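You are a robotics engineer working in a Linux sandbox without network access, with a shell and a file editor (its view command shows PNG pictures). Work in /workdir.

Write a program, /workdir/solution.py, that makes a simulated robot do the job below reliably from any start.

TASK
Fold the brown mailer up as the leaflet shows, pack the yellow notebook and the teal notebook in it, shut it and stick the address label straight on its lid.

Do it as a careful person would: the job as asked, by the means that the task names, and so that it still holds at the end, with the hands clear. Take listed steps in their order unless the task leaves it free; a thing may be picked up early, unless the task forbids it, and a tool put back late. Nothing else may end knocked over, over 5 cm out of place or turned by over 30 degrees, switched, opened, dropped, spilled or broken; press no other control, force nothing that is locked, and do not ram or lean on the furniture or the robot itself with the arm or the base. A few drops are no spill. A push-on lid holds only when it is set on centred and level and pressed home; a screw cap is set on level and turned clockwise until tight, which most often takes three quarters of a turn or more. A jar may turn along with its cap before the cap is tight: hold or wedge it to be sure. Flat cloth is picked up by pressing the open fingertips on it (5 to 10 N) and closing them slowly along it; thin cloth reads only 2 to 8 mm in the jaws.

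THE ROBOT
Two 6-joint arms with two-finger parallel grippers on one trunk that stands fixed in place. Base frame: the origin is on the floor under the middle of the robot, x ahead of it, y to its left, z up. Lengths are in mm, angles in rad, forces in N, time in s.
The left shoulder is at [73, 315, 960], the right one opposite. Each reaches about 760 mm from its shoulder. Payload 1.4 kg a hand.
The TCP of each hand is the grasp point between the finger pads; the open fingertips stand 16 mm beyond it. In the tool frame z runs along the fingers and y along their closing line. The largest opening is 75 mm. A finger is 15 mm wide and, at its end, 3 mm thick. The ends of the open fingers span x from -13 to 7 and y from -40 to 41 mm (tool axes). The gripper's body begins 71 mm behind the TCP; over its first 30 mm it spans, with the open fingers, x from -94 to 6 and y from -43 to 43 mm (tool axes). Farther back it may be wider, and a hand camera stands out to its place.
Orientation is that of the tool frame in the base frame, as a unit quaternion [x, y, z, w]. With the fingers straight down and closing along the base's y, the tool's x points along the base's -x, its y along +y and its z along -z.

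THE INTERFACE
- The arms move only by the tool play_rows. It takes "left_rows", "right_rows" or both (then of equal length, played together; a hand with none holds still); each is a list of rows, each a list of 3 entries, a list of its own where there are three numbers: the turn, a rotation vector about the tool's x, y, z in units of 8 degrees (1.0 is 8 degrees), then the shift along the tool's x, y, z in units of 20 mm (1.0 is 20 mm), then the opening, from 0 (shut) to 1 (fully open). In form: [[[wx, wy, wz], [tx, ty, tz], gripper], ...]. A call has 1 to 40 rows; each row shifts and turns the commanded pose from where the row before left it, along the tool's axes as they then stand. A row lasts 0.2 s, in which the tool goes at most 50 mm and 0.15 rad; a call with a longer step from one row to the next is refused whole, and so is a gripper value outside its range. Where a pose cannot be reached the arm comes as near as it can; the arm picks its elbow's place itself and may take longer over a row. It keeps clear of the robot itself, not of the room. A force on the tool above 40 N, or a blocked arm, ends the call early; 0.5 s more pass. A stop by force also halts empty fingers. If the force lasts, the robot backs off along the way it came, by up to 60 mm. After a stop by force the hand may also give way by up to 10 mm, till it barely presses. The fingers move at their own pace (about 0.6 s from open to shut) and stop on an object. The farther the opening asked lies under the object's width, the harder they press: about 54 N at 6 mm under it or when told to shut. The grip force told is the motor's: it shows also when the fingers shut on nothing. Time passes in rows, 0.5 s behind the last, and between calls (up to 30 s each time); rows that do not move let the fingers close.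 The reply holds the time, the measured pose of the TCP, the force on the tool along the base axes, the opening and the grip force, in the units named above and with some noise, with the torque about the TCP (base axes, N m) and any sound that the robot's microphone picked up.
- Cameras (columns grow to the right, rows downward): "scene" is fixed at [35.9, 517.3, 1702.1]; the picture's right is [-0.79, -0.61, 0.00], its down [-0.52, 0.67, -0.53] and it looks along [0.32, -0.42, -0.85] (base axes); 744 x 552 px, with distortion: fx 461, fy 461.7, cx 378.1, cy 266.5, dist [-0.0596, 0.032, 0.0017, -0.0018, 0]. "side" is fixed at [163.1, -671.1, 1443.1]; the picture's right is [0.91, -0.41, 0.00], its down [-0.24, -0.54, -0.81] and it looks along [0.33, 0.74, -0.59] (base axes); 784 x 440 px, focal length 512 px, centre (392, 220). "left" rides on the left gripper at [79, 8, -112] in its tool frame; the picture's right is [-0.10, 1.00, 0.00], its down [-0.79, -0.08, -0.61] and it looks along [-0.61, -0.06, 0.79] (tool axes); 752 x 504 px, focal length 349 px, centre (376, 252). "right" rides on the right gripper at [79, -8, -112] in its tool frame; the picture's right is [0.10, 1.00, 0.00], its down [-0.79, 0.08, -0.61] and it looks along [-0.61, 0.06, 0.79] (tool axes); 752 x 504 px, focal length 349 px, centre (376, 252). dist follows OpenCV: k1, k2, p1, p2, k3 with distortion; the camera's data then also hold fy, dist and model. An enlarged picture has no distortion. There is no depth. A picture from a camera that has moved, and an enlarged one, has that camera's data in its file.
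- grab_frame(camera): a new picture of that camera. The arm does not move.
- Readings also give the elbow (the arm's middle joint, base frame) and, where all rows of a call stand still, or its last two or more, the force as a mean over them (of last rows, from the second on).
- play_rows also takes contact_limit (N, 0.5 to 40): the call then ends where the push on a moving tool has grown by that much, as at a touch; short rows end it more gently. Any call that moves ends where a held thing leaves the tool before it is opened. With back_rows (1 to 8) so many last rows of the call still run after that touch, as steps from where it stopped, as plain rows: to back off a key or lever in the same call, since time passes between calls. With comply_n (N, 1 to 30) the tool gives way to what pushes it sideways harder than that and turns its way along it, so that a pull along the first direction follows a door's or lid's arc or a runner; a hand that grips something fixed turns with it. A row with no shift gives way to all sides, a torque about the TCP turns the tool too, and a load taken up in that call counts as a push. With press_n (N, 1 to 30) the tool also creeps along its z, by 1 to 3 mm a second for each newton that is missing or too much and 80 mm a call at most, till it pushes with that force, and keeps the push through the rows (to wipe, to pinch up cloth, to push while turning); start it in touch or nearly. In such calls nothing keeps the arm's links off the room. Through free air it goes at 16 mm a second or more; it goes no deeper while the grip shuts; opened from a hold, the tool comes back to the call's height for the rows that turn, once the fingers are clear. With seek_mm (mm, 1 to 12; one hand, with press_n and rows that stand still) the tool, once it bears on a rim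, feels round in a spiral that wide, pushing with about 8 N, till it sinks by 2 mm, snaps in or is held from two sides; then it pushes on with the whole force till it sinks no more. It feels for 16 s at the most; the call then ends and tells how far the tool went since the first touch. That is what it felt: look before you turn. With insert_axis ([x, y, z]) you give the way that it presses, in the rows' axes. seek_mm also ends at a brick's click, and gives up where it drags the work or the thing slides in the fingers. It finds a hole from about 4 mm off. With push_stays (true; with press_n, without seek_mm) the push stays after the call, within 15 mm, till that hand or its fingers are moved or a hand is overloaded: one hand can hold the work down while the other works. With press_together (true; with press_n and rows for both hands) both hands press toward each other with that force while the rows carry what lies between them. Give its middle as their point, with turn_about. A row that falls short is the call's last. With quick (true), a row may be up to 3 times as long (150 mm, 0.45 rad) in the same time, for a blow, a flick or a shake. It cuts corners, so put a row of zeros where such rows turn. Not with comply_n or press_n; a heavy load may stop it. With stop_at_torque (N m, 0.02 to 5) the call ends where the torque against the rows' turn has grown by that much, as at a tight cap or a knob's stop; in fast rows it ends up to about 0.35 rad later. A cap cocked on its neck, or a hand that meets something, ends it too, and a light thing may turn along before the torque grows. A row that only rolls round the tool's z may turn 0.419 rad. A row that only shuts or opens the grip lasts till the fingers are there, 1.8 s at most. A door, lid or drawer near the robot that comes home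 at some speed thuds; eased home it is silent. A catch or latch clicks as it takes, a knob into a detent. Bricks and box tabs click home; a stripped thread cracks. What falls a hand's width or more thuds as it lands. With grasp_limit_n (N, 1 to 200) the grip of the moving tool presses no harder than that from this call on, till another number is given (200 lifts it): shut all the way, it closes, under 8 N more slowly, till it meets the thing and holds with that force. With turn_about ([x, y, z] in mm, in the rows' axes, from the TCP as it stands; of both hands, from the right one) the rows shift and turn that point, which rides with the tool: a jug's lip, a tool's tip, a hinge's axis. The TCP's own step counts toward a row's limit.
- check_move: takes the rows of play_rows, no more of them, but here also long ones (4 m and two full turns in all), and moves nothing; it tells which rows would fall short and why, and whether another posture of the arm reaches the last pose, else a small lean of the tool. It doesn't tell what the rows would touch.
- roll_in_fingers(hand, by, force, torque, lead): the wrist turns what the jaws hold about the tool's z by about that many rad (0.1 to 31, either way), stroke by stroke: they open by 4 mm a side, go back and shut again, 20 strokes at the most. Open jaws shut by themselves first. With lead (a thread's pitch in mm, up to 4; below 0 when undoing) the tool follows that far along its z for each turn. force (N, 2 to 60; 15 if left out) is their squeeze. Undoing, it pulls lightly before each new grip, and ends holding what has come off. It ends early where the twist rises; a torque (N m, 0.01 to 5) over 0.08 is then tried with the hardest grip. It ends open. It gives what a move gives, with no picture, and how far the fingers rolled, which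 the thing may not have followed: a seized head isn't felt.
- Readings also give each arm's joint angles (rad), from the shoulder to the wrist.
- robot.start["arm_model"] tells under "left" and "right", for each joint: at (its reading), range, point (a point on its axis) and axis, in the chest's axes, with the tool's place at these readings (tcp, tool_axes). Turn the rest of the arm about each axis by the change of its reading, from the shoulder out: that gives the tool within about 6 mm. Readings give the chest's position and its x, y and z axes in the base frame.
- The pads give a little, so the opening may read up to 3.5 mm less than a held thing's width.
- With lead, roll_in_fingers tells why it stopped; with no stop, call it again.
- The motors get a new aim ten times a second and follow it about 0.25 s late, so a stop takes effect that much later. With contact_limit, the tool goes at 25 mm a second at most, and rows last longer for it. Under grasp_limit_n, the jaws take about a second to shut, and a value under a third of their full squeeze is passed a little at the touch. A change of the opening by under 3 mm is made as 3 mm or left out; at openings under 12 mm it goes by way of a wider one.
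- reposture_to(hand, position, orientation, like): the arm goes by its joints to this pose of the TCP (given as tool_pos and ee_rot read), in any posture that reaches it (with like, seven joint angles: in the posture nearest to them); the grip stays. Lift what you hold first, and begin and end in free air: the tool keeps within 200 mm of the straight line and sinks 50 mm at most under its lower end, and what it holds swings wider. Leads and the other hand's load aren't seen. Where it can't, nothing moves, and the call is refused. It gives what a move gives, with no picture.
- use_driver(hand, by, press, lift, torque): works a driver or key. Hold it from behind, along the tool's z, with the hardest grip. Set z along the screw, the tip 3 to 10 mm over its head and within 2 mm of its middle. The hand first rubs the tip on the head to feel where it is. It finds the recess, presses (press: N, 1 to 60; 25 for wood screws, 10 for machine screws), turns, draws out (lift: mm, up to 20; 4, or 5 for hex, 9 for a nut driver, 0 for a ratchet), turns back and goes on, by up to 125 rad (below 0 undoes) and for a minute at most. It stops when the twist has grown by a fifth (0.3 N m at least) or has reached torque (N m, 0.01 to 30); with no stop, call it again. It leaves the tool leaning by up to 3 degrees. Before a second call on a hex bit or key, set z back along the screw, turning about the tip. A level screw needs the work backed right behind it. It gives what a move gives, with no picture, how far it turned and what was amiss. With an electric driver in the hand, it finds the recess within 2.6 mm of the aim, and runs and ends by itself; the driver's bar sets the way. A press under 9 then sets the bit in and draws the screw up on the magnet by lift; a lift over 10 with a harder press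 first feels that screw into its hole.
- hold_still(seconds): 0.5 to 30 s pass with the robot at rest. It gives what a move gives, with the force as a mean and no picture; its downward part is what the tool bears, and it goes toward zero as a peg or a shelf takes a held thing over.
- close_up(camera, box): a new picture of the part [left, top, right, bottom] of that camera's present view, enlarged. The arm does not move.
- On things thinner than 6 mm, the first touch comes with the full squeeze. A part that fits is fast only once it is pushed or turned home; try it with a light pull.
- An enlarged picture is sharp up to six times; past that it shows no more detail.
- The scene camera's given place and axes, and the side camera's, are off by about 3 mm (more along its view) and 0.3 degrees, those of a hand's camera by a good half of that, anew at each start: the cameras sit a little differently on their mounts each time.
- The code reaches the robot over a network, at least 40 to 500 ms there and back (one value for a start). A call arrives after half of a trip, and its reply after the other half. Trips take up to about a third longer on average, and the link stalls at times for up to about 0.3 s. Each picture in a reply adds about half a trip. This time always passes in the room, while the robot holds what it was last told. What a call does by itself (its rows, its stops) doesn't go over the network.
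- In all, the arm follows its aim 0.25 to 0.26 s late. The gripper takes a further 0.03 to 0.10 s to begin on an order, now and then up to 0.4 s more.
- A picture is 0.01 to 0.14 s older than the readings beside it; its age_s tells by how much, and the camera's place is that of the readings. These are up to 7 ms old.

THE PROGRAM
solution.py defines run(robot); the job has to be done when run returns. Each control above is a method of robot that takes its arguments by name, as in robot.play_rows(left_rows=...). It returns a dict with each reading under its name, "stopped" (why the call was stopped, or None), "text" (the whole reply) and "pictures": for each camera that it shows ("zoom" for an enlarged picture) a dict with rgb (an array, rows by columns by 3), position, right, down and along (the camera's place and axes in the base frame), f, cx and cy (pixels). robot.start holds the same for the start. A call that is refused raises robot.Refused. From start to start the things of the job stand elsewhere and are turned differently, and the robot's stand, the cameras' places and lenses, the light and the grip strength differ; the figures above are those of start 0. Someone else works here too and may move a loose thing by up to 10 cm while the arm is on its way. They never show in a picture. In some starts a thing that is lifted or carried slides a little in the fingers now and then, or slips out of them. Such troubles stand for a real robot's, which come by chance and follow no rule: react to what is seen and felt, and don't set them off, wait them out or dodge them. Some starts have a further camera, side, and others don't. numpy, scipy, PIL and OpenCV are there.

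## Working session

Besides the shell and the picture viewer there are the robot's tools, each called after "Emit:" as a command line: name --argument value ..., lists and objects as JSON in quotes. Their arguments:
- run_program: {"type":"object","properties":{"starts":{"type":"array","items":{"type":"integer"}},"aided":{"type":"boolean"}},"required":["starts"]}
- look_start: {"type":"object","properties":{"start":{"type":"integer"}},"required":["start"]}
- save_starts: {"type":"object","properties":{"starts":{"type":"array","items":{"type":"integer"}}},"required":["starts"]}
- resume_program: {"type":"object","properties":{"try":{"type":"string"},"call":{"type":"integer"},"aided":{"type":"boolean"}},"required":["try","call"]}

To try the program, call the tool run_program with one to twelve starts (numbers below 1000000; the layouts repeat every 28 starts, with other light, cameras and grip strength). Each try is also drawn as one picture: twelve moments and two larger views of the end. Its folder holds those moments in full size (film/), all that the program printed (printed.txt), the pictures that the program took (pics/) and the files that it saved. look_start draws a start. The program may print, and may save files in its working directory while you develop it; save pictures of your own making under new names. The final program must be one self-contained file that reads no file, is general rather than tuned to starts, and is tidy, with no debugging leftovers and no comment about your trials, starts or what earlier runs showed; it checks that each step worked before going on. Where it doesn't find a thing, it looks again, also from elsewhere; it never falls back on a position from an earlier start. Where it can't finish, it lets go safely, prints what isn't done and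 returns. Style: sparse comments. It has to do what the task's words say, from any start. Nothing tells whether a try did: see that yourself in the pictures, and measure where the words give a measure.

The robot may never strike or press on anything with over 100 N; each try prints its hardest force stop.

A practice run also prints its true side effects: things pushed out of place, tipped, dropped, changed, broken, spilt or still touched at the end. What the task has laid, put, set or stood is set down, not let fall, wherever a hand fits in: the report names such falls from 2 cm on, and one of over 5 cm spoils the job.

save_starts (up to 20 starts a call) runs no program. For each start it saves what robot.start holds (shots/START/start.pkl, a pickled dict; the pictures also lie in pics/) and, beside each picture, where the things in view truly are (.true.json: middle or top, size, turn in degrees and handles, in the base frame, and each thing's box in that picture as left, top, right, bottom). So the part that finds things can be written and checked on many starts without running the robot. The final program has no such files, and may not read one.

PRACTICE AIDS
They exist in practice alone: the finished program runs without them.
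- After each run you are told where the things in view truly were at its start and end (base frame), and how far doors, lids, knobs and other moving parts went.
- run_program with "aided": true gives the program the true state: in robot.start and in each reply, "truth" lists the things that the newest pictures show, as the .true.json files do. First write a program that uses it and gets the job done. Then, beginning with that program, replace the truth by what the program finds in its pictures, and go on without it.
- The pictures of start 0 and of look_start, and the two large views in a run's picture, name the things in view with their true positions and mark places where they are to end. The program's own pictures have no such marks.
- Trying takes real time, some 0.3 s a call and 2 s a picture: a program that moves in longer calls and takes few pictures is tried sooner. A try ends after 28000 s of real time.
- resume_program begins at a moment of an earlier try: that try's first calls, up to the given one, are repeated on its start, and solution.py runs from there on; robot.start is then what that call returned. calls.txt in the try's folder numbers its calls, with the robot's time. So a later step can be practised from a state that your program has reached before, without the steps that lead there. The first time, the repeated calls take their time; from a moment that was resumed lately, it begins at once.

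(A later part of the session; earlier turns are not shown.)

```bash
cd /workdir && cat dev.py mk.py n.sh off.py dryall.sh dsum.sh tt.py tk.py
```

```text
import pickle, time, io, base64, zlib, traceback
_out=[]
def print(*a): _out.append(' '.join(str(x) for x in a))
class Log:
    def __init__(s,robot):
        s.r=robot; s.start=robot.start; s.Refused=robot.Refused; s.n=0; s.truth={}; s.fresh=set(); s.log=[('start',{},s.strip(robot.start))]
    def strip(s,r):
        s.fresh={t['name'] for t in r.get('truth',[])}
        for t in r.get('truth',[]): s.truth[t['name']]=t
        d={k:v for k,v in r.items() if k!='pictures'}
        d['pictures']={c:{k:v for k,v in p.items() if k!='rgb'} for c,p in r.get('pictures',{}).items()}
        return d
    def __getattr__(s,n):
        f=getattr(s.r,n)
        def g(**k):
            r=f(**k); s.n+=1
            for l in r.get('text','').split('\n'):
                if 'out of reach' in l or 'sound' in l or 'stopped' in l or 'heard' in l or 'click' in l: print(f'  [{s.n}]',l[:12],'..',l[-110:])
            s.log.append((n,k,s.strip(r))); return r
        return g
def freeze(obj):
    class P(pickle.Pickler):
        def persistent_id(s,o):
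            if isinstance(o,Log): return 'robot'
            if isinstance(o,type) and globals().get(o.__name__) is o and o is not Rot: return 'c'+o.__name__
            if isinstance(o,np.ndarray) and o.size>150000: return 'big'
    b=io.BytesIO(); P(b,4).dump(obj); return zlib.compress(b.getvalue())
def thaw(data,robot):
    class U(pickle.Unpickler):
        def persistent_load(s,p): return robot if p=='robot' else None if p=='big' else globals()[p[1:]]
    return U(io.BytesIO(zlib.decompress(data))).load()
SHORT={'front wall':'front','back wall':'back','lid':'lid','tuck flap':'tuck'}
for _s,_t in (('right','R'),('left','L')):
    SHORT.update({_s+' '+a:b+_t for a,b in (('front ear','fear'),('back ear','bear'),('outer wall','outer'),('wall top','top'),('inner wall','inner'),('lid wing','wing'))})
def true_state(truth,fresh=None):
    m=truth['brown mailer']; A={}; P=[[0,0,0]]; Q=[m['centre']]
    for k,t in truth.items():
        if k[13:] in SHORT: A[SHORT[k[13:]]]=t['now']
    for k,t in truth.items():
        n=SHORT.get(k[13:])
        if n and PANELS[n][0]=='floor' and (fresh is None or k in fresh): P.append(PANELS[n][1]); Q.append(t['pivot'])
    P,Q=np.array(P,float),np.array(Q,float); y0=np.radians(m['yaw'])
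    x,_=solve(lambda x:(apply(flat_pose(*x),P)-Q)[:,:2].ravel(),[*m['centre'][:2],y0],[.1,.1,.001],(np.r_[m['centre'][:2],y0],[9,9,.015]),scale=1)
    return flat_pose(*x),A
def felt(a):
    links=a.links(a.q); tip=apply(links[-1]@a.tool,TIP)
    J=np.array([np.cross(T[:3,:3]@ax,tip-apply(T,p))/1000 for T,ax,p in zip(links,a.axes,a.points)])
    tau=a.STIFF*(a.ik(a.cmd)[0]-a.q-a.DRAG*a.way); w=1/(a.STIFF*a.DRAG)
    return np.linalg.lstsq(J*w[:,None],tau*w,rcond=None)[0]
KEYS=['x','y','yaw']+NAMES[1:]
def diff(a,b,lim=1.9): return ' '.join(f'{k}{d:+.1f}' for k,d in zip(KEYS,a-b) if abs(d)>(lim if k not in KEYS[:3] else .9))
class Dev(Job):
    G=np.eye(4); HELP=True
    def state(s):
        r=s.rig.robot; B,A=true_state(r.truth,r.fresh); return s.G@B,A
    def note(s,tag,*hands):
        r=s.rig.robot; rep=s.rig.reply; t=f"{tag} #{r.n}"
        if 'brown mailer' in r.truth and s.B is not None:
            B,A=s.state(); m=r.truth['brown mailer']
            t+=f" B=({B[0,3]:.1f},{B[1,3]:.1f},{np.degrees(yaw_of(B)):.1f}"+(f" z{m['centre'][2]:.0f} t{m['tilt']}" if m['tilt'] or m['centre'][2]>762 else '')+") "
            old=s.__dict__.setdefault('said',{})
            t+=' '.join(f'{k}={v:.0f}' for k,v in A.items() if abs(v-old.get(k,0))>.9); old.update({k:v for k,v in A.items() if abs(v-old.get(k,0))>.9})
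        for h in hands:
            a=s.rig[h]; R=s.B[:3,:3]
            e=(apply(a.true(),TIP)-apply(a.goal,TIP))@R if a.goal is not None else None
            t+=f" |{h[0]} e={e} F={felt(a)@R} w={a.width:.0f}"
        print(t)
    def begin(s,what,attempt): print(f"== {what} {attempt} #{s.rig.robot.n} t={s.rig.reply['t']:.0f} real={time.time()-T0:.0f} cpu={time.process_time():.0f}")
    def looked(s,q,fit,views,sure):
        r=s.rig.robot; t=f"look q={q:.2f} n={fit.sought.sum():.0f} {''.join(v.camera[:2] for v in views)}{'' if sure else ' unsure'}"
        LOOKS.append(dict(n=r.n,shots=[v.shot for v in views],mean=fit.mean,sigma=fit.sigma,loose=dict(s.loose),locked=list(s.locked),state=fit.state.copy(),B=s.B,angles=dict(s.angles),q=q))
        if 'brown mailer' not in r.truth: return print(t,fit.state[:3],{k:round(fit.state[KEYS.index(k)]) for k in s.loose})
        B,A=s.state(); fresh={SHORT.get(k[13:]) for k in r.fresh}
        true=np.r_[B[:2,3],fit.state[2]+np.degrees(wrap(yaw_of(B)-np.radians(fit.state[2]))),[A[n] if n in fresh and fit.sigma[KEYS.index(n)]>.5 else fit.state[KEYS.index(n)] for n in NAMES[1:]]]
        LOOKS[-1]['true']=true; d=np.abs(fit.state-true); t+=' err: '+diff(fit.state,true)
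        if s.HELP and 'brown mailer' in r.fresh and q>.6 and (d[:3].max()>6 or d[3:].max()>12): fit.state[:]=true; t+=' OVERRIDE'
        s.note(t)
    def glanced(s,t): print(f'glance {t.found.sum():.0f}/{t.sought.sum():.0f}',diff(t.state,t.mean))
    def found(s,what,T,seen):
        r=s.rig.robot; t=f'found {what} #{r.n} {T[:3,3]} {np.degrees(yaw_of(T)):.1f} {np.round(np.array(seen,float),2).tolist()}'
        if 'label' in what and 'address label' in r.truth:
            l=r.truth['address label']; c=apply(s.G,l['centre']); p=T[:3,3]+(73.5*Z if what in('label','label near') else 0)
            t+=f" err {p-c} {np.degrees(wrap(yaw_of(T)-yaw_of(s.G)-np.radians(l['yaw']))):.1f}"
        if 'holder' in what:
            for c in s.waiting:
                if c+' notebook' in r.truth: t+=f" {c} {(apply(T,SLOTS[c])-apply(s.G,r.truth[c+' notebook']['centre']))@T[:3,:3]}"
        print(t)
    def told(s,name):
        t=s.rig.robot.truth.get(name+' notebook'); return f"{apply(inv(s.B)@s.G,t['centre'])} tilt{t['tilt']}" if t else ''
    def told_label(s):
        t=s.rig.robot.truth.get('address label')
        if not t or 'brown mailer' not in s.rig.robot.truth: return ''
        B=inv(s.G)@s.state()[0]; return f"L{apply(inv(B),t['centre'])} yaw{np.degrees(wrap(np.radians(t['yaw'])-yaw_of(B))):.0f} tilt{t['tilt']}"
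    def find_holder(s,views=()):
        r=s.rig.robot
        if len(views) and 'brown mailer' in r.truth: s.G=s.B@inv(true_state(r.truth)[0]); print('G',(s.B-true_state(r.truth)[0])[:2,3],np.degrees(yaw_of(s.G)).round(2))
        Job.find_holder(s,views)
_shoot=Eyes.shoot
def shoot(eyes,camera,*a,**k):
    v=_shoot(eyes,camera,*a,**k); r=eyes.robot; v.shot=len(SHOTS)
    SHOTS.append(dict(n=r.n,camera=camera,T=v.T,gain=v.gain,hidden=np.packbits(v.hidden>0),q={h:(eyes.rig[h].q,eyes.rig[h].width,eyes.rig[h].errors) for h in HANDS},truth=dict(r.truth),fresh=r.fresh))
    return v
Mover.wall=500; Arm.rests=3; Job.laid=False
SHOTS=[]; LOOKS=[]; Eyes.shoot=shoot; T0=time.time(); UNTIL=None
def keep(robot,job):
    pickle.dump(robot.log,open('log.pkl','wb')); open('shots.pkl','wb').write(zlib.compress(pickle.dumps((SHOTS,job and job.G,LOOKS)))); open('notes.txt','w').write('\n'.join(_out)+'\n')
def run(robot):
    robot=Log(robot); job=None
    try:
        if STATE:
            job,robot.n,robot.truth=thaw(base64.b64decode(STATE),robot); job.rig.take(robot.start); robot.strip(robot.start)
        else: job=Dev(robot)
        for k,step in enumerate(job.steps()):
            if step[1](): continue
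            if UNTIL and k>UNTIL: break
            job.step(*step)
            if not k: print('rim',job.rig.rim,'depth',job.depth,job.rig.depth)
            job.rig.take(robot.hold_still(seconds=.5))
            open(f'ck_{k}_{robot.n}.pkl','wb').write(freeze((job,robot.n,robot.truth)))
        job.rig.clear(); job.begin('END',0); job.note(job.told_label()+job.told('teal')+job.told('yellow'))
    except Stuck as e: print('STUCK',e)
    except Exception: print(traceback.format_exc()[-1200:])
    finally: keep(robot,job)
"""mk.py steps.py [run# [start] ck#]  -> solution.py"""
import sys,glob,base64
SRC='core model vis arm solid plan track sight bench fold job'.split()
def source(steps,ck=None):
    st=base64.b64encode(open(ck,'rb').read()).decode() if ck else ''
    return ''.join(open(f'/workdir/{f}.py').read() for f in SRC+['dev'])+open(steps).read()+f'\nSTATE={st!r}\n'
def find(args):
    if not args: return None
    run=f'runs/{int(args[0]):03d}_'+(f'start{args[1]}' if len(args)>2 else '*')
    return glob.glob(f'{run}/ck_{args[-1]}_*.pkl')[0]
if __name__=='__main__':
    ck=find(sys.argv[2:]); open('solution.py','w').write(source(sys.argv[1],ck))
    if ck: print('try',ck.split('/')[1],'call',ck[:-4].split('_')[-1])
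# n.sh run start [width]
python3 - /workdir/runs/0$1_start$2/notes.txt ${3:-190} <<'P'
import sys,re
last=None
for l in open(sys.argv[1]):
    l=re.sub(r' t=\d+','',l.rstrip()); m=re.search(r'B=\([^)]*\)',l)
    if m:
        if m[0]==last: l=l.replace(m[0],'')
        last=m[0]
    print(re.sub(r' +',' ',l).replace('[ ','[')[:int(sys.argv[2])])
P
"""off.py layouts [last step] : dry run with true places; env F = slice of frames to draw, V = views, Q = quiet"""
import sys,os,pickle,glob,json,mk,builtins,ut
from draw import *
exec(mk.source('st.py',None)); print=builtins.print
Arm.bent=lambda a:a.goal if a.goal is not None else a.true()
class Fake:
    Refused=Exception
    def __init__(s,start): s.start=start; s.r=dict(start,stopped=None,text=''); s.r.pop('truth',None); s.T={}; s.n=0; s.truth={}
    def play_rows(s,**k):
        r=s.r=dict(s.r); s.n+=1
        for h in HANDS:
            T=s.T.setdefault(h,Chain(h).fk(np.delete(r[h+'_joint angles'],2)))
            for w,t,g in k.get(h+'_rows',[]):
                if np.linalg.norm(t)*20>50.01 or np.linalg.norm(w)*np.radians(8)>.1501: print('  !! ROW TOO LONG',h)
                if not 0<=g<=1: print('  !! BAD OPENING',g)
                T=T@pose(rot(np.radians(8)*np.array(w)),20*np.array(t)); r[h+'_gripper_width']=75*g
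            s.T[h]=T; r[h+'_joint angles']=np.insert(PL[h][0] if h in PL else Chain(h).ik(T)[0],2,0)
        r['heard']='click'; r['right_grasp_force']=3; r['t']+=.7+.2*len(k.get('left_rows') or k.get('right_rows')); return r
    def hold_still(s,seconds): s.r['t']+=seconds; return s.r
JOB=[]; PL={}; CM={}; WORST={}; BAD={}; FILM=[]
_drive=Rig.drive
def drive(rig,plans,*a,**k):
    for h in HANDS: PL.setdefault(h,(rig[h].q,rig[h].grip))
    n=len(next(iter(plans.values())))
    for i in range((n-1)%2,n,2):
        for h in plans: PL[h]=plans[h][i][:2]
        S={h:rig.body(h,*PL[h]) for h in HANDS}
        for h in plans: CM[h]=rig[h].command(plans[h][i][0],plans[h][i][2],0)
        C={h:hand_solids(rig[h],CM.get(h,rig[h].cmd),PL[h][1],whole=True) for h in HANDS}
        v={'hands':(gap(S['left'],S['right'],9),5),'cmd hands':(gap(C['left'],C['right'],9),3),'cmd stand':(min(gap(C[h][:17],STAND,9) for h in plans),3),'cmd margin':(min(100*rig[h].margin(CM[h]) for h in plans),1)}
        for h in plans:
            v.update({f'{h} {n}':(gap(S[h][:17],p,9),2) for n,p in rig.things.items() if n!='mailer'})
            v.update({h+' wall':(rig.wall-corners(S[h])[:,1].max(),-1.5),h+' table':(lowest(S[h])-760,-.9),h+' slack':(100*rig[h].slack(rig[h].true(PL[h][0]+rig[h].sag(PL[h][0]))),2)})
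        for n,(x,lim) in v.items():
            if x<lim:
                if x<WORST.get(n,99): BAD[n]=(S,rig.things.get('mailer',[]))
                WORST[n]=round(float(min(x,WORST.get(n,99))),1)
    return _drive(rig,plans,*a,**k)
Rig.drive=drive
def note(s,tag,*h):
    if WORST: print('   ',tag,'!!',WORST); WORST.clear()
    if tag!='end': FILM.append((tag,{h:s.rig.body(h) for h in HANDS},s.rig.things['mailer']+s.rig.things['holder']+s.rig.things['feeder'],s.B))
def shot(tag,S,M,B,view): return draw([(S['left'][:17]+S['left'][20:],(200,120,90)),(S['right'][:17]+S['right'][20:],(110,190,110)),(M,(110,160,215))],B,view,title=tag)
def why(rig,hand,station,mate,card):
    a=rig[hand]; T=inv(a.stand(a.errors))@station[0]; q=a.ik(T)[0]-a.errors[:6]; m=np.minimum(q-a.LO,a.HI-q)
    real,told=rig.bodies(hand,station)
    v={f'j{m.argmin()+1}':100*m.min(),'reach':100*(q[2]-.55) if a.ik(T)[1]<0 else -31-a.ik(T)[1]}
    v.update({n:gap(real[:17]+real[20:],p) for n,p in rig.things.items() if n!='mailer'})
    v.update(mate=gap(real[:17]+real[20:],mate[0]),cmdmate=gap(told[:19],mate[1][:19]),cmdstand=gap(told[:17],STAND),self=gap(told[:13],told[17:20]),table=lowest(real[8:17])-755,wall=rig.wall-corners(real)[:,1].max(),
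        twist=200*(.42-np.linalg.norm(rotvec(real[8][1][:3,:3].T@told[8][1][:3,:3]))))
    if station[2][2]<-3: v['rim']=apply(station[0],TIP)[0]-rig.rim-6
    for c in card: v['card '+[k for k in CARD if CARD[k] is c[0]][0]]=5+2*gap(real[:17],[c])
    return {k:round(float(x)) for k,x in v.items() if x<9}
_fit=Mover.fit
def fit(rig,hand,make,best,spread):
    mark,x=_fit(rig,hand,make,best,spread)
    w=[why(rig,hand,*m) for m in make(*x)]
    if any(w): print('    why',hand,x,w)
    return mark,x
_way=Mover.way_to
def way_to(rig,hand,T,opening,margin=14.,n=0):
    t=time.time(); w=_way(rig,hand,T,opening,margin,n)
    if w is None:
        a=rig[hand]; out=[]
        for q in (a.q,a.joints_for(T)):
            p=rig.body(hand,q,opening); m=p[:17]+p[20:]
            v={n:gap(m,x) for n,x in rig.things.items()}; v.update(mate=gap(m,rig.body(other(hand))),own=gap(p[:13],p[17:20]),floor=lowest(m)-rig.floor,depth=rig.depth-corners(m)[:,0].max())
            out.append((np.round(q,2).tolist(),{k:round(x) for k,x in v.items() if x<20}))
        print('    no way',hand,margin,round(time.time()-t),*out); BAD['way']=({hand:rig.body(hand,a.joints_for(T),opening),other(hand):rig.body(other(hand))},sum(rig.things.values(),[]))
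    return w
Mover.way_to=way_to
RIMS={}
def places(n):
    t=ut.truth(n); a,b=(np.array(t[c+' notebook']['centre'][:2]) for c in ('teal','yellow')); l=t['address label']
    return true_state(t)[0],flat_pose(*(a+b)/2,np.arctan2(*(b-a)[::-1])-np.pi/2),flat_pose(*l['centre'][:2],np.radians(l['yaw']))
class Dry(Dev):
    note=note; told=told_label=found=glanced=lambda *a:''
    def begin(s,what,attempt): s.note('end'); print(f"== {what} {attempt} #{s.rig.robot.n} t={s.rig.reply['t']:.0f} cpu={time.process_time()-s.cpu:.0f}")
    def survey(s):
        rig=s.rig; s.B,s.holder,s.feeder=places(s.layout); s.update(); s.stock(); rig.things['feeder']=[(p,s.feeder) for p in FEEDER]; s.widen(rig.things['mailer']); rig.clear(); s.widen(rig.things['holder'])
        views=[s.eyes.shoot(c) for c in s.eyes.offsets]
        s.depth=max(s.depth,corners(rig.things['mailer'])[:,0].max()+10); rig.floor=TABLE; rig.rim=RIMS.get(s.layout) or table_edge(views)
        rig.depth=max(s.depth+25,s.holder[0,3]+125,s.feeder[0,3]+60); print('rim',rig.rim,'wall',round(rig.wall))
    def find(s,what,marks,T,views,*sight):
        hand=HANDS[int(T[1,3]<0)]; s.rig.park(other(hand)); v=s.eyes.regard(hand,T,marks,(),*sight); share=v.share(apply(T,np.vstack([P for *_,P in marks])))
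        if share<.9: print('    share',what,share)
        return T
    def track(s,views,shift,ranges):
        t=s.tracker(views,s.B,shift,ranges); t.spread=np.diag(t.foresee(views[0])[1]); t.count=t.foresee(views[0])[0]; return 1,t
    def looked(s,q,fit,views,sure):
        if fit.count<60: print('    few edges',fit.count)
        views.append(views[0]); fit.spread=np.eye(len(fit.spread))*.01
    def approach(s,*a): s.wary=False; Job.approach(s,*a)
    def check_grip(s,h): pass
    def let_go(s): raise SystemError
def dry(n,last=99):
    start=ut.start(n); PL.clear(); CM.clear(); FILM.clear(); job=Dry(Fake(start)); job.layout=n; job.cpu=time.process_time(); JOB[:]=[job]
    try:
        for k,step in enumerate(job.steps()):
            if k<=last: job.step(*step)
        job.begin('END',0)
    except (Stuck,SystemError) as e: print('STUCK',e,' '.join(re.findall(r'line \d+, in (\w+)',traceback.format_exc())[2:-3]))
    return job
if __name__=='__main__':
    Mover.fit=fit; Eyes.shoot=lambda e,c,*a:e.preview(c); polish=lambda v,m,T,*a:(1,T); likeness=lambda *a:1
    if os.environ.get('Q'): print=lambda *a:None if str(a[0]) in('fit','packed','resync') else builtins.print(*a,flush=True)
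    for n in eval('['+sys.argv[1]+']'):
        print('########',n); job=dry(n,int(sys.argv[2]) if len(sys.argv)>2 else 99)
    V=eval(os.environ.get('V','[(-60,25),(0,0),(-90,89)]'))
    if 'F' in os.environ: sheet([shot(*f,v) for f in eval('FILM['+os.environ['F']+']') for v in V],max(3,len(V)) if len(V)>1 else 4)
    elif BAD: sheet([shot(n,*b,job.B,v) for n,b in list(BAD.items())[:3] for v in V])
cd /workdir
(TB=1 Q=1 python off.py "$1" $3 > /tmp/d0.txt 2>&1 &
TB=1 Q=1 python off.py "$2" $3 > /tmp/d1.txt 2>&1 ; wait)
cat /tmp/d0.txt /tmp/d1.txt | grep -v '^== .* 0 #' | grep -v -- '-> None' | sed -E "s/'(left|right) table': -1\.[0-9],? ?//; s/'(left|right) slack': -?[0-9]\.[0-9],? ?//g" | grep -v '!! {}' | cut -c1-${1:-230}
"""helpers: views + truth from a run's shots"""
import sys; _a=sys.argv; sys.argv=_a[:1]
from off import *
sys.argv=_a
import ut
def load(run):
    d=glob.glob(f'/workdir/runs/{run}')[0]; S,G,K=pickle.loads(zlib.decompress(open(d+'/shots.pkl','rb').read())); LOOKS[:]=K; L=pickle.load(open(d+'/log.pkl','rb'))
    fs=[f for f in sorted(glob.glob(d+'/pics/*.png'),key=lambda f:int(f.split('/')[-1].split('_')[0])) if '/000_' not in f]
    for s,f in zip(S,fs): s['file']=f
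    return S,G,Mover(Fake(L[0][2]))
def view_of(s,rig):
    v=View(ut.loadpic(s['file']),s['gain']); v.told=v.T; v.T=s['T']; v.camera=s['camera']
    for h in HANDS: rig[h].q,rig[h].width,rig[h].errors=s['q'][h]
    v.hidden=np.unpackbits(s['hidden'])[:v.h*v.w].reshape(v.h,v.w); return v
def state_of(s,G):
    B,A=true_state(s['truth'],s['fresh']); B=G@B
    return np.r_[B[:2,3],np.degrees(yaw_of(B)),[A.get(n,0) for n in NAMES[1:]]]
def overlay(t,state=None,W=600):
    ims=[]
    for k,v,poses,E in t.edges(t.state if state is None else state):
        im=np.clip(255*(v.rgb/255)**.8,0,255).astype(np.uint8); im[v.hidden>0]//=2; m,sh=contrasts(v,E,2.5); uv=E.uv
        f=W/max(v.w,v.h/.74); im=cv2.resize(im,None,fx=f,fy=f,interpolation=cv2.INTER_AREA)
        for p,a,b in zip(uv,m,sh): cv2.circle(im,np.int32((p+.5)*f*16-8),18,(0,200,0) if b>.13 and abs(a)<1.5 else (255,0,0),-1,shift=4)
        o=np.zeros((int(W*.74)+1,W+1,3),np.uint8); o[:im.shape[0],:im.shape[1]]=im; ims.append(o)
    return ims
KEYS=['x','y','yaw']+NAMES[1:]
def diff(a,b,lim=1.5): return ' '.join(f'{k}{d:+.1f}' for k,d in zip(KEYS,a-b) if abs(d)>lim or k in KEYS[:3])

def relook(S,rig,k):
    job=Bench.__new__(Bench); job.B,job.angles,job.locked=k['B'],dict(k['angles']),k['locked']
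    views=[view_of(S[i],rig) for i in k['shots']]
    return job.track(views,k['sigma'][0],{n:(a,b) for n,(a,_,b) in k['loose'].items()})

def setg(**k):
    import off; off.__dict__.update(k)
from tt import *
import sys
tot=[];t0=time.time()
for run in sys.argv[1].split(','):
    S,G,rig=load(run); K=[k for k in LOOKS if 'true' in k]
    for k in eval('K['+(sys.argv[2] if len(sys.argv)>2 else ':')+']'):
        q,t=relook(S,rig,k); d=np.where(k['sigma']>.5,t.state-k['true'],0); tot.append(np.r_[q,d])
        if np.abs(d[3:]).max()>3.5 or np.abs(d[:3]).max()>2 or q<.65: print(run[4:],k['n'],round(q,2),diff(d,0*d,2.9))
tot=np.array(tot); print('q',tot[:,0].mean().round(3),tot[:,0].min().round(2),'rms',' '.join(f'{n}{v:.1f}' for n,v in zip(KEYS,np.sqrt((np.clip(tot[:,1:],-12,12)**2).mean(0)))),'s/look',round((time.time()-t0)/len(tot),2))
```

```bash
cd /workdir && bash n.sh 66 12 170 | sed -n '/== fold a side wall 0/,$p' | head -130
```

```text
== fold a side wall 0 #191 real=454 cpu=28
settle [399.2 -98.8 19.9] 12606 -> [400 0 270] 14 2
fit left [6.8 -16.5 -3.3 20.4] 19.8
fit right [-48.6 10.4 -2.4 22. ] -35.6
glance 94/95
gripped #196 B=(400.2,-99.3,20.2) |l e=[4.1 -22.6 52.1] F=[-1.4 0.8 -5.1] w=0
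look q=0.87 n=557 lesc err: x+1.4 #202 B=(370.2,12.2,-36.6) back=72
settle [371.6 11.6 -36.4] 3088 -> [400 0 270] 8 3
fit left [0. 0. 0. 12.] 20.0
gripped #205 B=(370.5,12.4,-36.3) |l e=[22.7 -7.8 28. ] F=[-3.3 0.1 -2.1] w=0
look q=0.86 n=600 lesc err: lid+2.1 #211 B=(370.2,12.2,-36.6)
settle [370.4 11.3 -36.4] 3103 -> [400 0 270] 8 4
fit left [0. 0. 0. 12.] 20.0
gripped #214 B=(370.5,12.4,-36.3) |l e=[22.4 -7.7 29.3] F=[-3. 0.1 -3. ] w=0
look q=0.89 n=500 lesc err: #220 B=(370.6,12.3,-36.3)
settle [370.5 12.5 -36.5] 3086 -> [400 0 270] 8 5
fit left [0. 0. 0. 12.] 20.0
gripped #223 B=(370.5,12.4,-36.3) |l e=[21.5 -7.5 28.2] F=[-2.5 -0.3 -4.3] w=0
look q=0.89 n=554 lesc err: x+1.0 #229 B=(370.4,12.2,-36.5)
settle [371.5 11.4 -36.4] 3088 -> [400 0 270] 8 6
fit left [0. 0. 0. 12.] 20.0
gripped #232 B=(370.5,12.4,-36.3) |l e=[22. -7.3 27.2] F=[-2.5 -0.4 -4.1] w=0
look q=0.38 n=437 lesc err: x+6.6 y+15.5 front+17.4 back-4.5 lid-9.6 bearR-5.0 outerR+5.2 bearL-4.9 wingL+2.1 #238 B=(371.9,7.2,-32.5 z782 t19) bearL=-7 lid=-1 bearR=-7
look q=0.25 n=465 lescle err: x+4.4 y+14.4 yaw-2.2 front-13.8 back+9.1 lid-31.6 tuck+6.8 fearR+35.0 bearR+3.4 outerR+29.7 topR-22.9 wingR-2.4 fearL-3.8 wingL+7.2 #240 B=(
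look q=0.28 n=627 sclele err: x+4.8 y+16.3 yaw-5.7 front-8.5 back+4.0 lid-5.7 fearR+4.7 outerR+2.4 topR+2.8 wingR-3.4 #242 
look q=0.89 n=633 lelele err: y-1.0 #244 B=(369.5,3.6,-32.7) bearL=-8
settle [368.6 2.6 -32.7] 3613 -> [400 0 270] 8 7
fit left [0. 0. 0. 12.] 20.0
gripped #247 B=(369.6,3.6,-32.6) |l e=[20.2 -7.6 26.4] F=[-2.5 0.1 -3.2] w=0
look q=0.84 n=525 lesc err: topR+6.3 innerR-3.1 #253 B=(369.7,3.5,-32.6)
settle [370.2 4.1 -32.8] 3568 -> [400 0 270] 8 8
fit left [0. 0. 0. 12.] 20.0
gripped #256 B=(370.0,4.2,-32.4) front=82 |l e=[19.6 -9.5 25.8] F=[-2.2 0.1 -4.1] w=0
look q=0.88 n=542 lesc err: y-1.0 outerL-4.4 topL+10.6 innerL-2.0 #262 B=(369.8,4.2,-32.5)
settle [369.5 3.2 -32.7] 3589 -> [400 0 270] 8 9
fit left [0. 0. 0. 12.] 20.0
gripped #265 B=(369.4,3.4,-32.6) front=78 |l e=[19.4 -8.3 24.9] F=[-2.4 0.1 -3.5] w=0
look q=0.84 n=459 lesc err: x-1.1 y-1.0 fearL-2.3 outerL-3.8 topL+10.0 innerL-2.6 #271 B=(369.5,3.3,-32.4)
settle [368.5 2.3 -32.7] 3610 -> [400 0 270] 8 10
fit left [0. 0. 0. 12.] 20.0
gripped #274 B=(369.4,3.4,-32.6) |l e=[19.2 -7. 23.9] F=[-2.2 0.1 -4.4] w=0
look q=0.82 n=484 lesc err: y+1.4 topR+2.2 fearL+14.3 OVERRIDE #280 B=(369.5,3.6,-32.7)
settle [369.5 3.6 -32.7] 3589 -> [400 0 270] 8 11
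fit left [0. 0. 0. 12.] 20.0
gripped #283 B=(370.6,5.2,-32.4) front=80 |l e=[19.2 -7.5 21.1] F=[-2.2 0.2 -3.9] w=2
look q=0.93 n=523 lesc err: x-1.1 y-2.1 #289 B=(417.2,2.1,-89.4) front=83
settle [416.1 0. -89.9] 7 -> None -3 12
fit right [153.1 29.3 210.4 0.1] 20.0
fit right [130. 22. 208. 0.3] 20.0
fit left [-63.4 -17. 42.1 27.4 319.7] 20.0
ear #296 B=(417.0,2.0,-89.5) back=78 bearR=145 |r e=[0.7 3.2 0.7] F=[-0.6 0.4 -0.1] w=0
ear #300 front=81 fearR=148 bearR=85 |r e=[0.6 -4.1 -2.5] F=[0.2 -1.1 1.4] w=0
look q=0.92 n=579 risc err: #304 B=(416.9,2.1,-89.5) fearR=86
fit right [96. 7.1 253.8] 20.0
straight #306 B=(422.0,2.6,-86.6) front=92 |r e=[-1.2 11.7 1. ] F=[-0.7 1.9 -0.2] w=0
fit right [119. 22.3 192.7] 20.0
straight #310 B=(421.8,2.4,-86.8) front=84 back=92 lid=10 |r e=[1.4 0.6 -3.9] F=[0.5 -1.5 1. ] w=0
look q=0.93 n=575 risc err: y+2.3 #314 back=86 lid=2
pried #318 B=(422.0,2.4,-86.7) outerR=5 topR=8 innerR=8 |r e=[0.3 -2. 0.3] F=[-7.4 0.6 -0.9] w=75
pried #322 B=(422.0,2.6,-86.6) outerR=26 topR=14 innerR=13 |r e=[-2. -1.6 -0.5] F=[-3.7 0.4 -1. ] w=75
look q=0.91 n=545 risc err: innerL+2.2 #327 B=(421.9,2.6,-86.6) outerR=10 topR=1 innerR=1
under #329 B=(422.0,2.6,-86.6) |r e=[6.7 -1.4 -2.1] F=[-0.9 0. 0.7] w=0 |l e=[3.3 -2.3 -3.9] F=[-3.5 -2.7 -10. ] w=0
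sweep 31 lag 2 rho 97/91 R 1.8 #330 B=(422.2,2.6,-86.6) outerR=23 topR=8 innerR=7
sweep 49 lag 0 rho 91/88 R 2.1 #331 B=(423.4,3.2,-85.7) outerR=38 topR=13 innerR=12
sweep 69 lag -4 rho 87/88 R 2.1 #332 B=(423.5,3.3,-85.6) outerR=67 bearR=86 topR=8 innerR=6
sweep 90 lag -2 rho 81/81 R 1.5 #333 B=(423.7,3.3,-85.6) fearR=89 outerR=88 bearR=89 topR=7
rolled #335 outerR=90 topR=88 innerR=12 |r e=[0.6 -2.3 -3.1] F=[-0.7 0.6 -3.2] w=52
wiped #336 B=(423.6,3.2,-85.7) front=86 outerR=89 topR=98 innerR=55 |r e=[-0.1 1.6 2.7] F=[-0.3 0.8 -2.8] w=28
tilt 0 0 #338 front=85 outerR=90 topR=68 innerR=107 |r e=[-1.4 2.4 3.6] F=[0.2 0.3 -0.7] w=12
tilt 0 -3 #339 topR=70 innerR=110 |r e=[0.2 2.8 4.5] F=[-0.5 1.8 -1.1] w=9
tilt 6 0 #340 topR=74 innerR=106 |r e=[-2.1 2.7 3.9] F=[1.1 -0.5 1.4] w=10
 [341] heard: click .. heard: click, click
tilt 12 5 #341 B=(423.8,3.4,-85.6) topR=81 innerR=100 |r e=[-2.4 1.3 1.8] F=[1.2 -1. -1.7] w=13
ridge #346 B=(423.7,3.3,-85.6) front=88 back=88 outerR=90 innerR=98 |r e=[1.2 -6.8 -4.4] F=[0.1 0.5 -14.7] w=0
look q=0.93 n=566 lesc err: #353 B=(424.5,0.5,-85.3)
== fold a side wall 0 #354 real=823 cpu=63
settle [424.1 0.3 -85.5] 334 -> [400 -45 270] 6 6
fit left [32.5 -11.8 -14.8 11. ] 20.0
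glance 57/75
gripped #358 B=(437.2,1.7,-85.5) front=91 lid=0 |l e=[14.6 11.7 17.2] F=[-1.7 -1.4 -2.3] w=2
look q=0.89 n=518 lesc err: x-1.1 y-1.3 innerL+2.0 #364 B=(412.0,-43.7,-90.5) back=88
settle [410.9 -45. -90.4] 8 -> None -2 7
fit left [129.9 33. 217. 0.2] 19.7
fit left [130. 22. 208. 0.3] 19.8
fit right [-40.2 -26. 41.6 27.1 279.5] 16.1
ear #371 B=(412.0,-43.6,-90.5) |l e=[15.6 18.4 29.8] F=[-0.6 -0.7 -3.3] w=0
ear #375 fearL=39 |l e=[17.2 5.4 18.4] F=[-2. -1.6 -1.2] w=0
look q=0.91 n=389 lesc err: x-1.3 y-1.3 #379 B=(412.2,-43.6,-90.6)
ear #382 B=(412.0,-43.5,-90.4) bearL=2 |l e=[15.2 19.1 29.7] F=[-1. -1.1 -2.8] w=0
ear #386 |l e=[17.5 4.8 17.6] F=[-2.4 -1.8 -0.5] w=0
look q=0.90 n=453 lesc err: tuck-2.1 #390 B=(412.1,-43.4,-90.5)
ear #393 B=(412.0,-43.3,-90.4) |l e=[15.7 16.3 29. ] F=[-0.8 -0.7 -3.3] w=0
ear #397 |l e=[16.3 5.2 16.7] F=[-1.9 -1.4 -1.8] w=0
look q=0.88 n=442 lesc err: x-1.5 y-1.1 #401 B=(412.1,-43.4,-90.5)
Trying again to fold a side wall: an ear does not stay in.
look q=0.87 n=584 lesc err: x-1.3 y-1.4 #409 B=(411.9,-43.9,-90.3)
== fold a side wall 1 #409 real=997 cpu=84
settle [410.6 -45.2 -90.5] 8 -> None -2 1
fit left [122.5 32.8 196. 0. ] 20.0
fit left [130. 22. 208. 0.3] 18.1
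fit right [-39.7 -25.1 42.6 27.1 282.9] 15.7
ear #416 B=(411.6,-44.0,-90.4) bearL=51 back=90 |l e=[13.9 16.6 27.9] F=[0.2 0.6 -4.3] w=0
ear #420 fearL=41 |l e=[15.6 3.8 14.9] F=[-1.3 -1.1 -1.9] w=0
look q=0.89 n=427 lesc err: x-1.1 y-1.2 tuck-2.2 #424 B=(411.5,-44.1,-90.3)
ear #427 B=(411.6,-44.0,-90.4) bearL=57 |l e=[14.9 17.6 26.4] F=[-0.7 -0.5 -2.7] w=0
ear #431 fearL=44 |l e=[14.8 4. 14.4] F=[-1.3 -1. -1.6] w=0
look q=0.90 n=476 lesc err: x-1.1 y-1.3 #435 B=(411.5,-44.1,-90.3)
ear #438 B=(411.6,-44.0,-90.4) bearL=62 |l e=[13.6 16.2 26.5] F=[-0.3 0. -3.2] w=0
ear #442 |l e=[13.8 3.1 14.2] F=[-1.8 -1.4 -1.2] w=0
look q=0.90 n=446 lesc err: y-1.2 #446 B=(411.5,-44.1,-90.3)
Trying again to fold a side wall: an ear does not stay in.
look q=0.91 n=534 lesc err: x-1.6 y-0.9 #455 B=(411.5,-44.2,-90.5)
== fold a side wall 2 #455 real=1157 cpu=103
settle [409.9 -45.2 -90.5] 7 -> None -3 1
fit left [127.5 33.5 205. 0.1] 20.0
fit left [130. 22. 208. 0.3] 18.0
fit right [-36.8 -18.2 53.7 27.6 295.1] 14.4
ear #462 B=(411.6,-44.0,-90.4) bearL=71 |l e=[12.6 16.6 23.8] F=[-1.3 -1. -1.9] w=0
ear #466 fearL=45 |l e=[14.6 3.1 13.6] F=[-1.8 -1.3 -0.8] w=0
look q=0.85 n=316 lesc unsure err: x-1.0 tuck-2.0 #470 B=(411.4,-44.0,-90.5)
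look q=0.84 n=490 lescle err: x-1.1 lid+2.0 #472 
ear #475 B=(411.4,-44.0,-90.6) bearL=73 |l e=[13.1 16.8 24.8] F=[-0.7 -0.5 -2.4] w=0
ear #479 B=(411.2,-44.0,-90.6) fearL=49 |l e=[12.9 3.2 12.1] F=[-1.8 -1.4 -0.7] w=0
look q=0.88 n=366 lesc err: y-1.2 lid+2.2 #483 B=(411.1,-44.1,-90.5)
ear #486 B=(411.2,-44.0,-90.6) bearL=75 |l e=[13.2 15.6 23.4] F=[-1.8 -1.5 -0.7] w=0
ear #490 fearL=50 |l e=[13.7 3. 13.2] F=[-1.7 -1.2 -1.1] w=0
look q=0.90 n=425 lesc err: x-1.3 lid+2.2 #494 B=(411.1,-44.1,-90.5)
Trying again to fold a side wall: an ear does not stay in.
look q=0.88 n=493 lesc err: x-1.5 lid+2.3 #503 B=(411.2,-44.7,-90.7)
== fold a side wall 3 #503 real=1322 cpu=118
```

```bash
cd /workdir && bash n.sh 66 21 170 | grep -n '==' | head -40
```

```text
1:== find the things 0 #0 real=0 cpu=0
16:== lift the front wall 0 #67 real=117 cpu=13
58:== fold the back wall 0 #166 real=434 cpu=29
119:== fold the front wall 0 #306 real=771 cpu=46
173:== fold the front wall 1 #411 real=1005 cpu=65
188:== fold the front wall 2 #434 real=1063 cpu=68
215:== fold a side wall 0 #482 real=1202 cpu=76
251:== fold a side wall 1 #566 real=1457 cpu=102
267:== fold a side wall 2 #611 real=1643 cpu=118
283:== fold a side wall 3 #656 real=1819 cpu=134
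303:== fold a side wall 4 #710 real=2002 cpu=152
```

```bash
cd /workdir && bash n.sh 66 21 150 | sed -n '150,262p' | grep -v '^fit'
```

```text
look q=0.88 n=596 lesc err: y+1.1 lid+1.9 innerR+2.5 #377 B=(400.9,89.8,170.7)
settle [401. 90.9 170.7] 27 -> [400 90 170] 11 34
dragged 0.0 to [399.7 89.8 169.8] #380 B=(400.9,89.7,170.6) |l e=[2.3 1.1 0.1] F=[1.9 4. -11.4] w=75
look q=0.89 n=409 lesc err: x-2.1 y+1.1 #384 
settle [398.8 90.8 170.6] 14 -> None 4 36
 [387] right hand o .. ed as far as the arm can: row 12 (row 12: the arm would meet the robot's body; short by 17.0 mm and 0.052 rad)
touch #390 |l e=[3.6 1.9 -0.1] F=[-0.2 3.9 -2. ] w=0 |r e=[5.5 2.3 -2.1] F=[-0.9 -4.9 -27.6] w=0
sweep 30 lag -8 rho 37/43 R 5.0 #391 B=(402.1,84.7,167.6) front=34
sweep 55 lag 7 rho 36/40 R 4.3 #392 B=(402.1,83.7,166.9) front=44
sweep 64 lag 2 rho 36/39 R 4.8 #393 B=(402.5,83.5,166.7) front=54
sweep 78 lag 4 rho 36/38 R 5.0 #394 B=(402.5,82.7,166.3) front=62
sweep 90 lag 5 rho 37/37 R 5.3 #395 B=(402.7,82.7,166.2) front=69
sweep 101 lag 4 rho 35/37 R 5.6 #396 B=(402.5,79.7,164.4) front=74 back=82
sweep 114 lag 10 rho 32/36 R 5.9 #397 B=(402.8,77.7,163.2)
sweep 120 lag 9 rho 27/36 R 6.6 #398 B=(402.5,76.7,162.7)
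sweep 126 lag 9 rho 24/36 R 7.3 #399 B=(402.3,75.1,161.8)
sweep 134 lag 14 rho 25/36 R 7.9 #400 
sweep 136 lag 3 rho 21/36 R 8.9 #401 B=(401.9,74.3,161.2) front=76
sweep 148 lag -29 rho 16/36 R 9.2 #402 B=(401.9,74.1,161.2) front=78
sweep 155 lag -22 rho 17/36 R 7.1 #403 
over #404 |l e=[5.3 -14.1 -14.6] F=[0.1 4.3 -3.1] w=0 |r e=[5.3 3.7 -2.5] F=[-0.3 -5. -26.3] w=0
look q=0.84 n=415 lesc err: x-1.0 #411 B=(402.3,75.6,160.7) front=45
== fold the front wall 1 #411 real=1005 cpu=65
settle [401.3 75.8 160.7] 13 -> None 3 2
touch #417 |l e=[2.9 -0.2 -2.6] F=[-0. 1. 0.1] w=0 |r e=[3.4 6.7 -1.8] F=[0.2 -5. -26.8] w=0
sweep 60 lag -15 rho 32/37 R 5.0 #418 front=75
sweep 91 lag 4 rho 33/37 R 3.9 #419 B=(401.9,70.3,157.3) back=82
sweep 103 lag 8 rho 32/37 R 4.2 #420 B=(401.2,67.1,154.9)
sweep 111 lag 7 rho 33/36 R 4.8 #421 B=(400.3,63.5,152.7)
sweep 120 lag 8 rho 31/36 R 5.3 #422 B=(399.0,61.6,151.2)
sweep 129 lag 8 rho 24/36 R 5.8 #423 B=(398.9,60.7,150.9)
sweep 137 lag 13 rho 25/36 R 6.4 #424 B=(398.7,60.5,150.8)
sweep 140 lag -4 rho 20/36 R 7.3 #425 B=(398.0,59.7,150.0) front=77
sweep 155 lag -23 rho 19/36 R 7.0 #426 B=(397.9,59.7,150.0) front=80
over #427 |l e=[1.2 -11.7 -15.1] F=[0.7 3.8 -2.9] w=0 |r e=[3.8 7.2 -1.5] F=[0.1 -5.3 -27.1] w=0
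look q=0.85 n=522 lesc err: y+1.0 innerR+2.2 #434 B=(398.6,60.8,149.6) front=46
== fold the front wall 2 #434 real=1063 cpu=68
settle [398.5 61.8 149.6] 151 -> [400 90 170] 14 20
dragged 1.0 to [400.4 97.1 175.1] #437 B=(400.9,99.6,158.1) front=44 back=80 |l e=[2.1 0. 0.6] F=[3.9 2.8 -11.4] w=75
look q=0.86 n=534 lesc err: innerR+2.1 #441 B=(401.0,99.7,158.2)
settle [400.9 100.5 158.3] 70 -> [400 90 170] 13 23
dragged 1.0 to [399.8 87.4 172.9] #444 B=(396.7,95.4,164.2) |l e=[2.2 -2.4 0. ] F=[2.9 3.8 -10.7] w=75
look q=0.89 n=521 lesc err: innerR+2.2 #448 B=(396.8,94.8,164.0)
settle [396.8 95.4 164.3] 23 -> [400 90 170] 12 25
dragged 1.0 to [400.8 88.7 171.4] #451 B=(396.9,94.5,167.9) back=78 |l e=[3.2 -0.5 0.3] F=[3.1 3.4 -10.6] w=75
look q=0.86 n=550 lesc err: #455 B=(396.9,94.7,168.0)
settle [396.7 94.1 168. ] 21 -> None 11 27
touch #461 B=(396.9,94.5,167.9) |l e=[3.5 -0.6 -2.1] F=[-0.2 1.2 -0.6] w=0 |r e=[6.6 5.5 -2.1] F=[0. -4.9 -26.5] w=0
sweep 58 lag -17 rho 32/37 R 5.0 #462 front=74
sweep 91 lag 10 rho 32/37 R 3.8 #463 B=(397.1,93.7,167.4) front=78
sweep 97 lag 7 rho 32/37 R 4.5 #464 B=(397.9,89.9,165.1) front=80
sweep 106 lag 8 rho 34/36 R 5.1 #465 B=(398.1,87.7,164.0) front=84
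sweep 114 lag 8 rho 34/36 R 5.6 #466 front=92
sweep 122 lag 6 rho 31/36 R 6.2 #467 front=102
sweep 132 lag 10 rho 25/36 R 6.6 #468 front=107
sweep 138 lag 14 rho 23/36 R 7.3 #469 front=108
sweep 140 lag 14 rho 22/36 R 8.3 #470 front=110
sweep 142 lag 13 rho 21/36 R 9.3 #471 front=112
sweep 145 lag 13 rho 22/36 R 10.3 #472 front=118
sweep 148 lag 8 rho 23/36 R 11.2 #473 front=129
over #474 B=(398.3,87.7,163.9) fearL=-1 front=135 fearR=-1 |l e=[0.3 -9.9 -6.9] F=[0.3 6.6 -7.3] w=0 |r e=[6.5 5.4 -1.3] F=[-0.3 -5.3 -27.5] w=0
look q=0.85 n=653 risc err: back-3.6 lid+4.9 innerR+2.0 wingL+2.9 #481 B=(398.1,88.7,163.9) front=80
== fold a side wall 0 #482 real=1202 cpu=76
settle [397.4 89.5 163.7] 28319 -> [400 60 280] 81 401
glance 122/127 back+2.4 lid-2.7 bearL-2.2 wingL-2.4
gripped #486 B=(398.3,88.6,163.7) |r e=[-4.8 -19.3 45.1] F=[0.4 -0.9 -7.7] w=0
look q=0.89 n=469 risi err: y+1.4 #492 B=(374.8,21.9,-156.4) back=70 lid=-0
settle [374.8 23.2 -156.5] 18489 -> [400 60 280] 76 409
gripped #495 B=(374.8,22.0,-156.4) |r e=[-17.8 -9.2 31.5] F=[2.9 -0.4 -3.6] w=0
look q=0.89 n=367 risi err: y+2.1 #501 B=(374.9,21.8,-156.2)
settle [374.1 24. -156.4] 18502 -> [400 60 280] 76 410
gripped #504 B=(374.8,22.0,-156.4) |r e=[-16.6 -8.2 30.1] F=[2.5 -0.6 -3.1] w=0
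look q=0.87 n=438 risi err: y+1.6 #510 B=(374.9,21.8,-156.2)
settle [374.7 23.4 -156.4] 18462 -> [400 60 280] 76 411
gripped #514 B=(373.7,25.4,-156.6) front=88 |l e=[0.7 -1.6 -1.8] F=[0.6 -0.7 1.1] w=2
look q=0.93 n=472 lesc err: x-1.4 innerR+2.2 #520 B=(398.5,59.7,-81.0) front=80 back=71
settle [397.1 59.6 -80.8] 76 -> None 66 454
ear #527 B=(400.3,60.6,-79.9) back=77 |r e=[-13.5 17.9 41.5] F=[-0.2 -0.6 -3.7] w=0
ear #531 B=(400.3,60.4,-79.8) |r e=[-14.8 7.2 27.3] F=[0.4 -1.5 -3. ] w=0
look q=0.92 n=511 risc err: y+1.2 #535 B=(400.5,60.4,-79.7)
ear #538 B=(400.4,60.1,-79.8) back=78 |r e=[-14.1 18.8 40.7] F=[-0.3 -0.6 -3.9] w=0
ear #542 B=(400.5,59.9,-79.9) fearR=4 |r e=[-14.7 6.9 26.1] F=[0.3 -1.3 -3. ] w=0
look q=0.88 n=535 risi err: y+1.6 innerL+1.9 #546 B=(400.4,59.8,-79.9)
ear #549 B=(400.6,59.7,-79.8) back=80 |r e=[-14.4 18. 39.2] F=[0.5 -1. -2.6] w=0
ear #553 B=(400.9,59.5,-79.7) fearR=7 |r e=[-14.9 7.3 25.3] F=[0.4 -1.3 -2.9] w=0
look q=0.89 n=440 risc err: y+1.5 #557 B=(400.8,59.3,-79.6)
Trying again to fold a side wall: an ear does not stay in.
look q=0.94 n=486 lesc err: #566 B=(400.5,59.4,-79.7)
== fold a side wall 1 #566 real=1457 cpu=102
settle [400.3 58.7 -79.6] 71 -> None 61 401
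ear #573 B=(401.1,59.3,-79.5) back=83 wingR=1 |r e=[-13.2 17.7 36. ] F=[0.4 -1.2 -2.4] w=0
ear #577 B=(401.2,59.2,-79.6) fearR=11 |r e=[-14.7 5.7 22.8] F=[0.4 -1.1 -2.3] w=0
look q=0.86 n=409 risi err: y+1.0 #581 B=(401.6,59.1,-79.5)
ear #584 B=(401.7,58.7,-79.6) |r e=[-14.5 19.1 37.2] F=[-0.3 -0.5 -3.1] w=0
ear #588 B=(401.7,58.5,-79.5) fearR=14 |r e=[-14.5 4.5 21.8] F=[0.3 -0.9 -2.3] w=0
look q=0.94 n=473 risc err: y+1.6 #592 B=(401.6,58.3,-79.5)
ear #595 B=(402.1,58.3,-79.5) |r e=[-13.1 17.9 34.9] F=[0.6 -1.3 -1.5] w=0
```

```bash
cd /workdir
mkdir -p old/ctx15 && cp *.py old/ctx15/ && ls runs | tail -8 && ls runs/066_start21 | head -20 && ls shots | head -40 | tr '\n' ' ' && python - <<'E'
import cv2,glob,numpy as np
ims=[]
for n in (3,7,12,21):
    f=glob.glob(f'/workdir/shots/{n}/pics/*scene.png')
    if f: ims.append(cv2.resize(cv2.imread(f[0]),(640,470)))
cv2.imwrite('/workdir/v/a.jpg',np.vstack([np.hstack(ims[:2]),np.hstack(ims[2:4])]))
E
```

```text
064_start1
065_start1
066_start0
066_start12
066_start13
066_start20
066_start21
066_start27
calls.txt
ck_0_67.pkl
ck_1_166.pkl
ck_2_306.pkl
ck_3_482.pkl
film
film.png
log.pkl
notes.txt
pics
printed.txt
shots.pkl
solution.py
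0 1 10 11 12 13 14 15 16 17 18 19 2 20 21 22 23 24 25 26 27 3 4 5 6 7 8 9 
```

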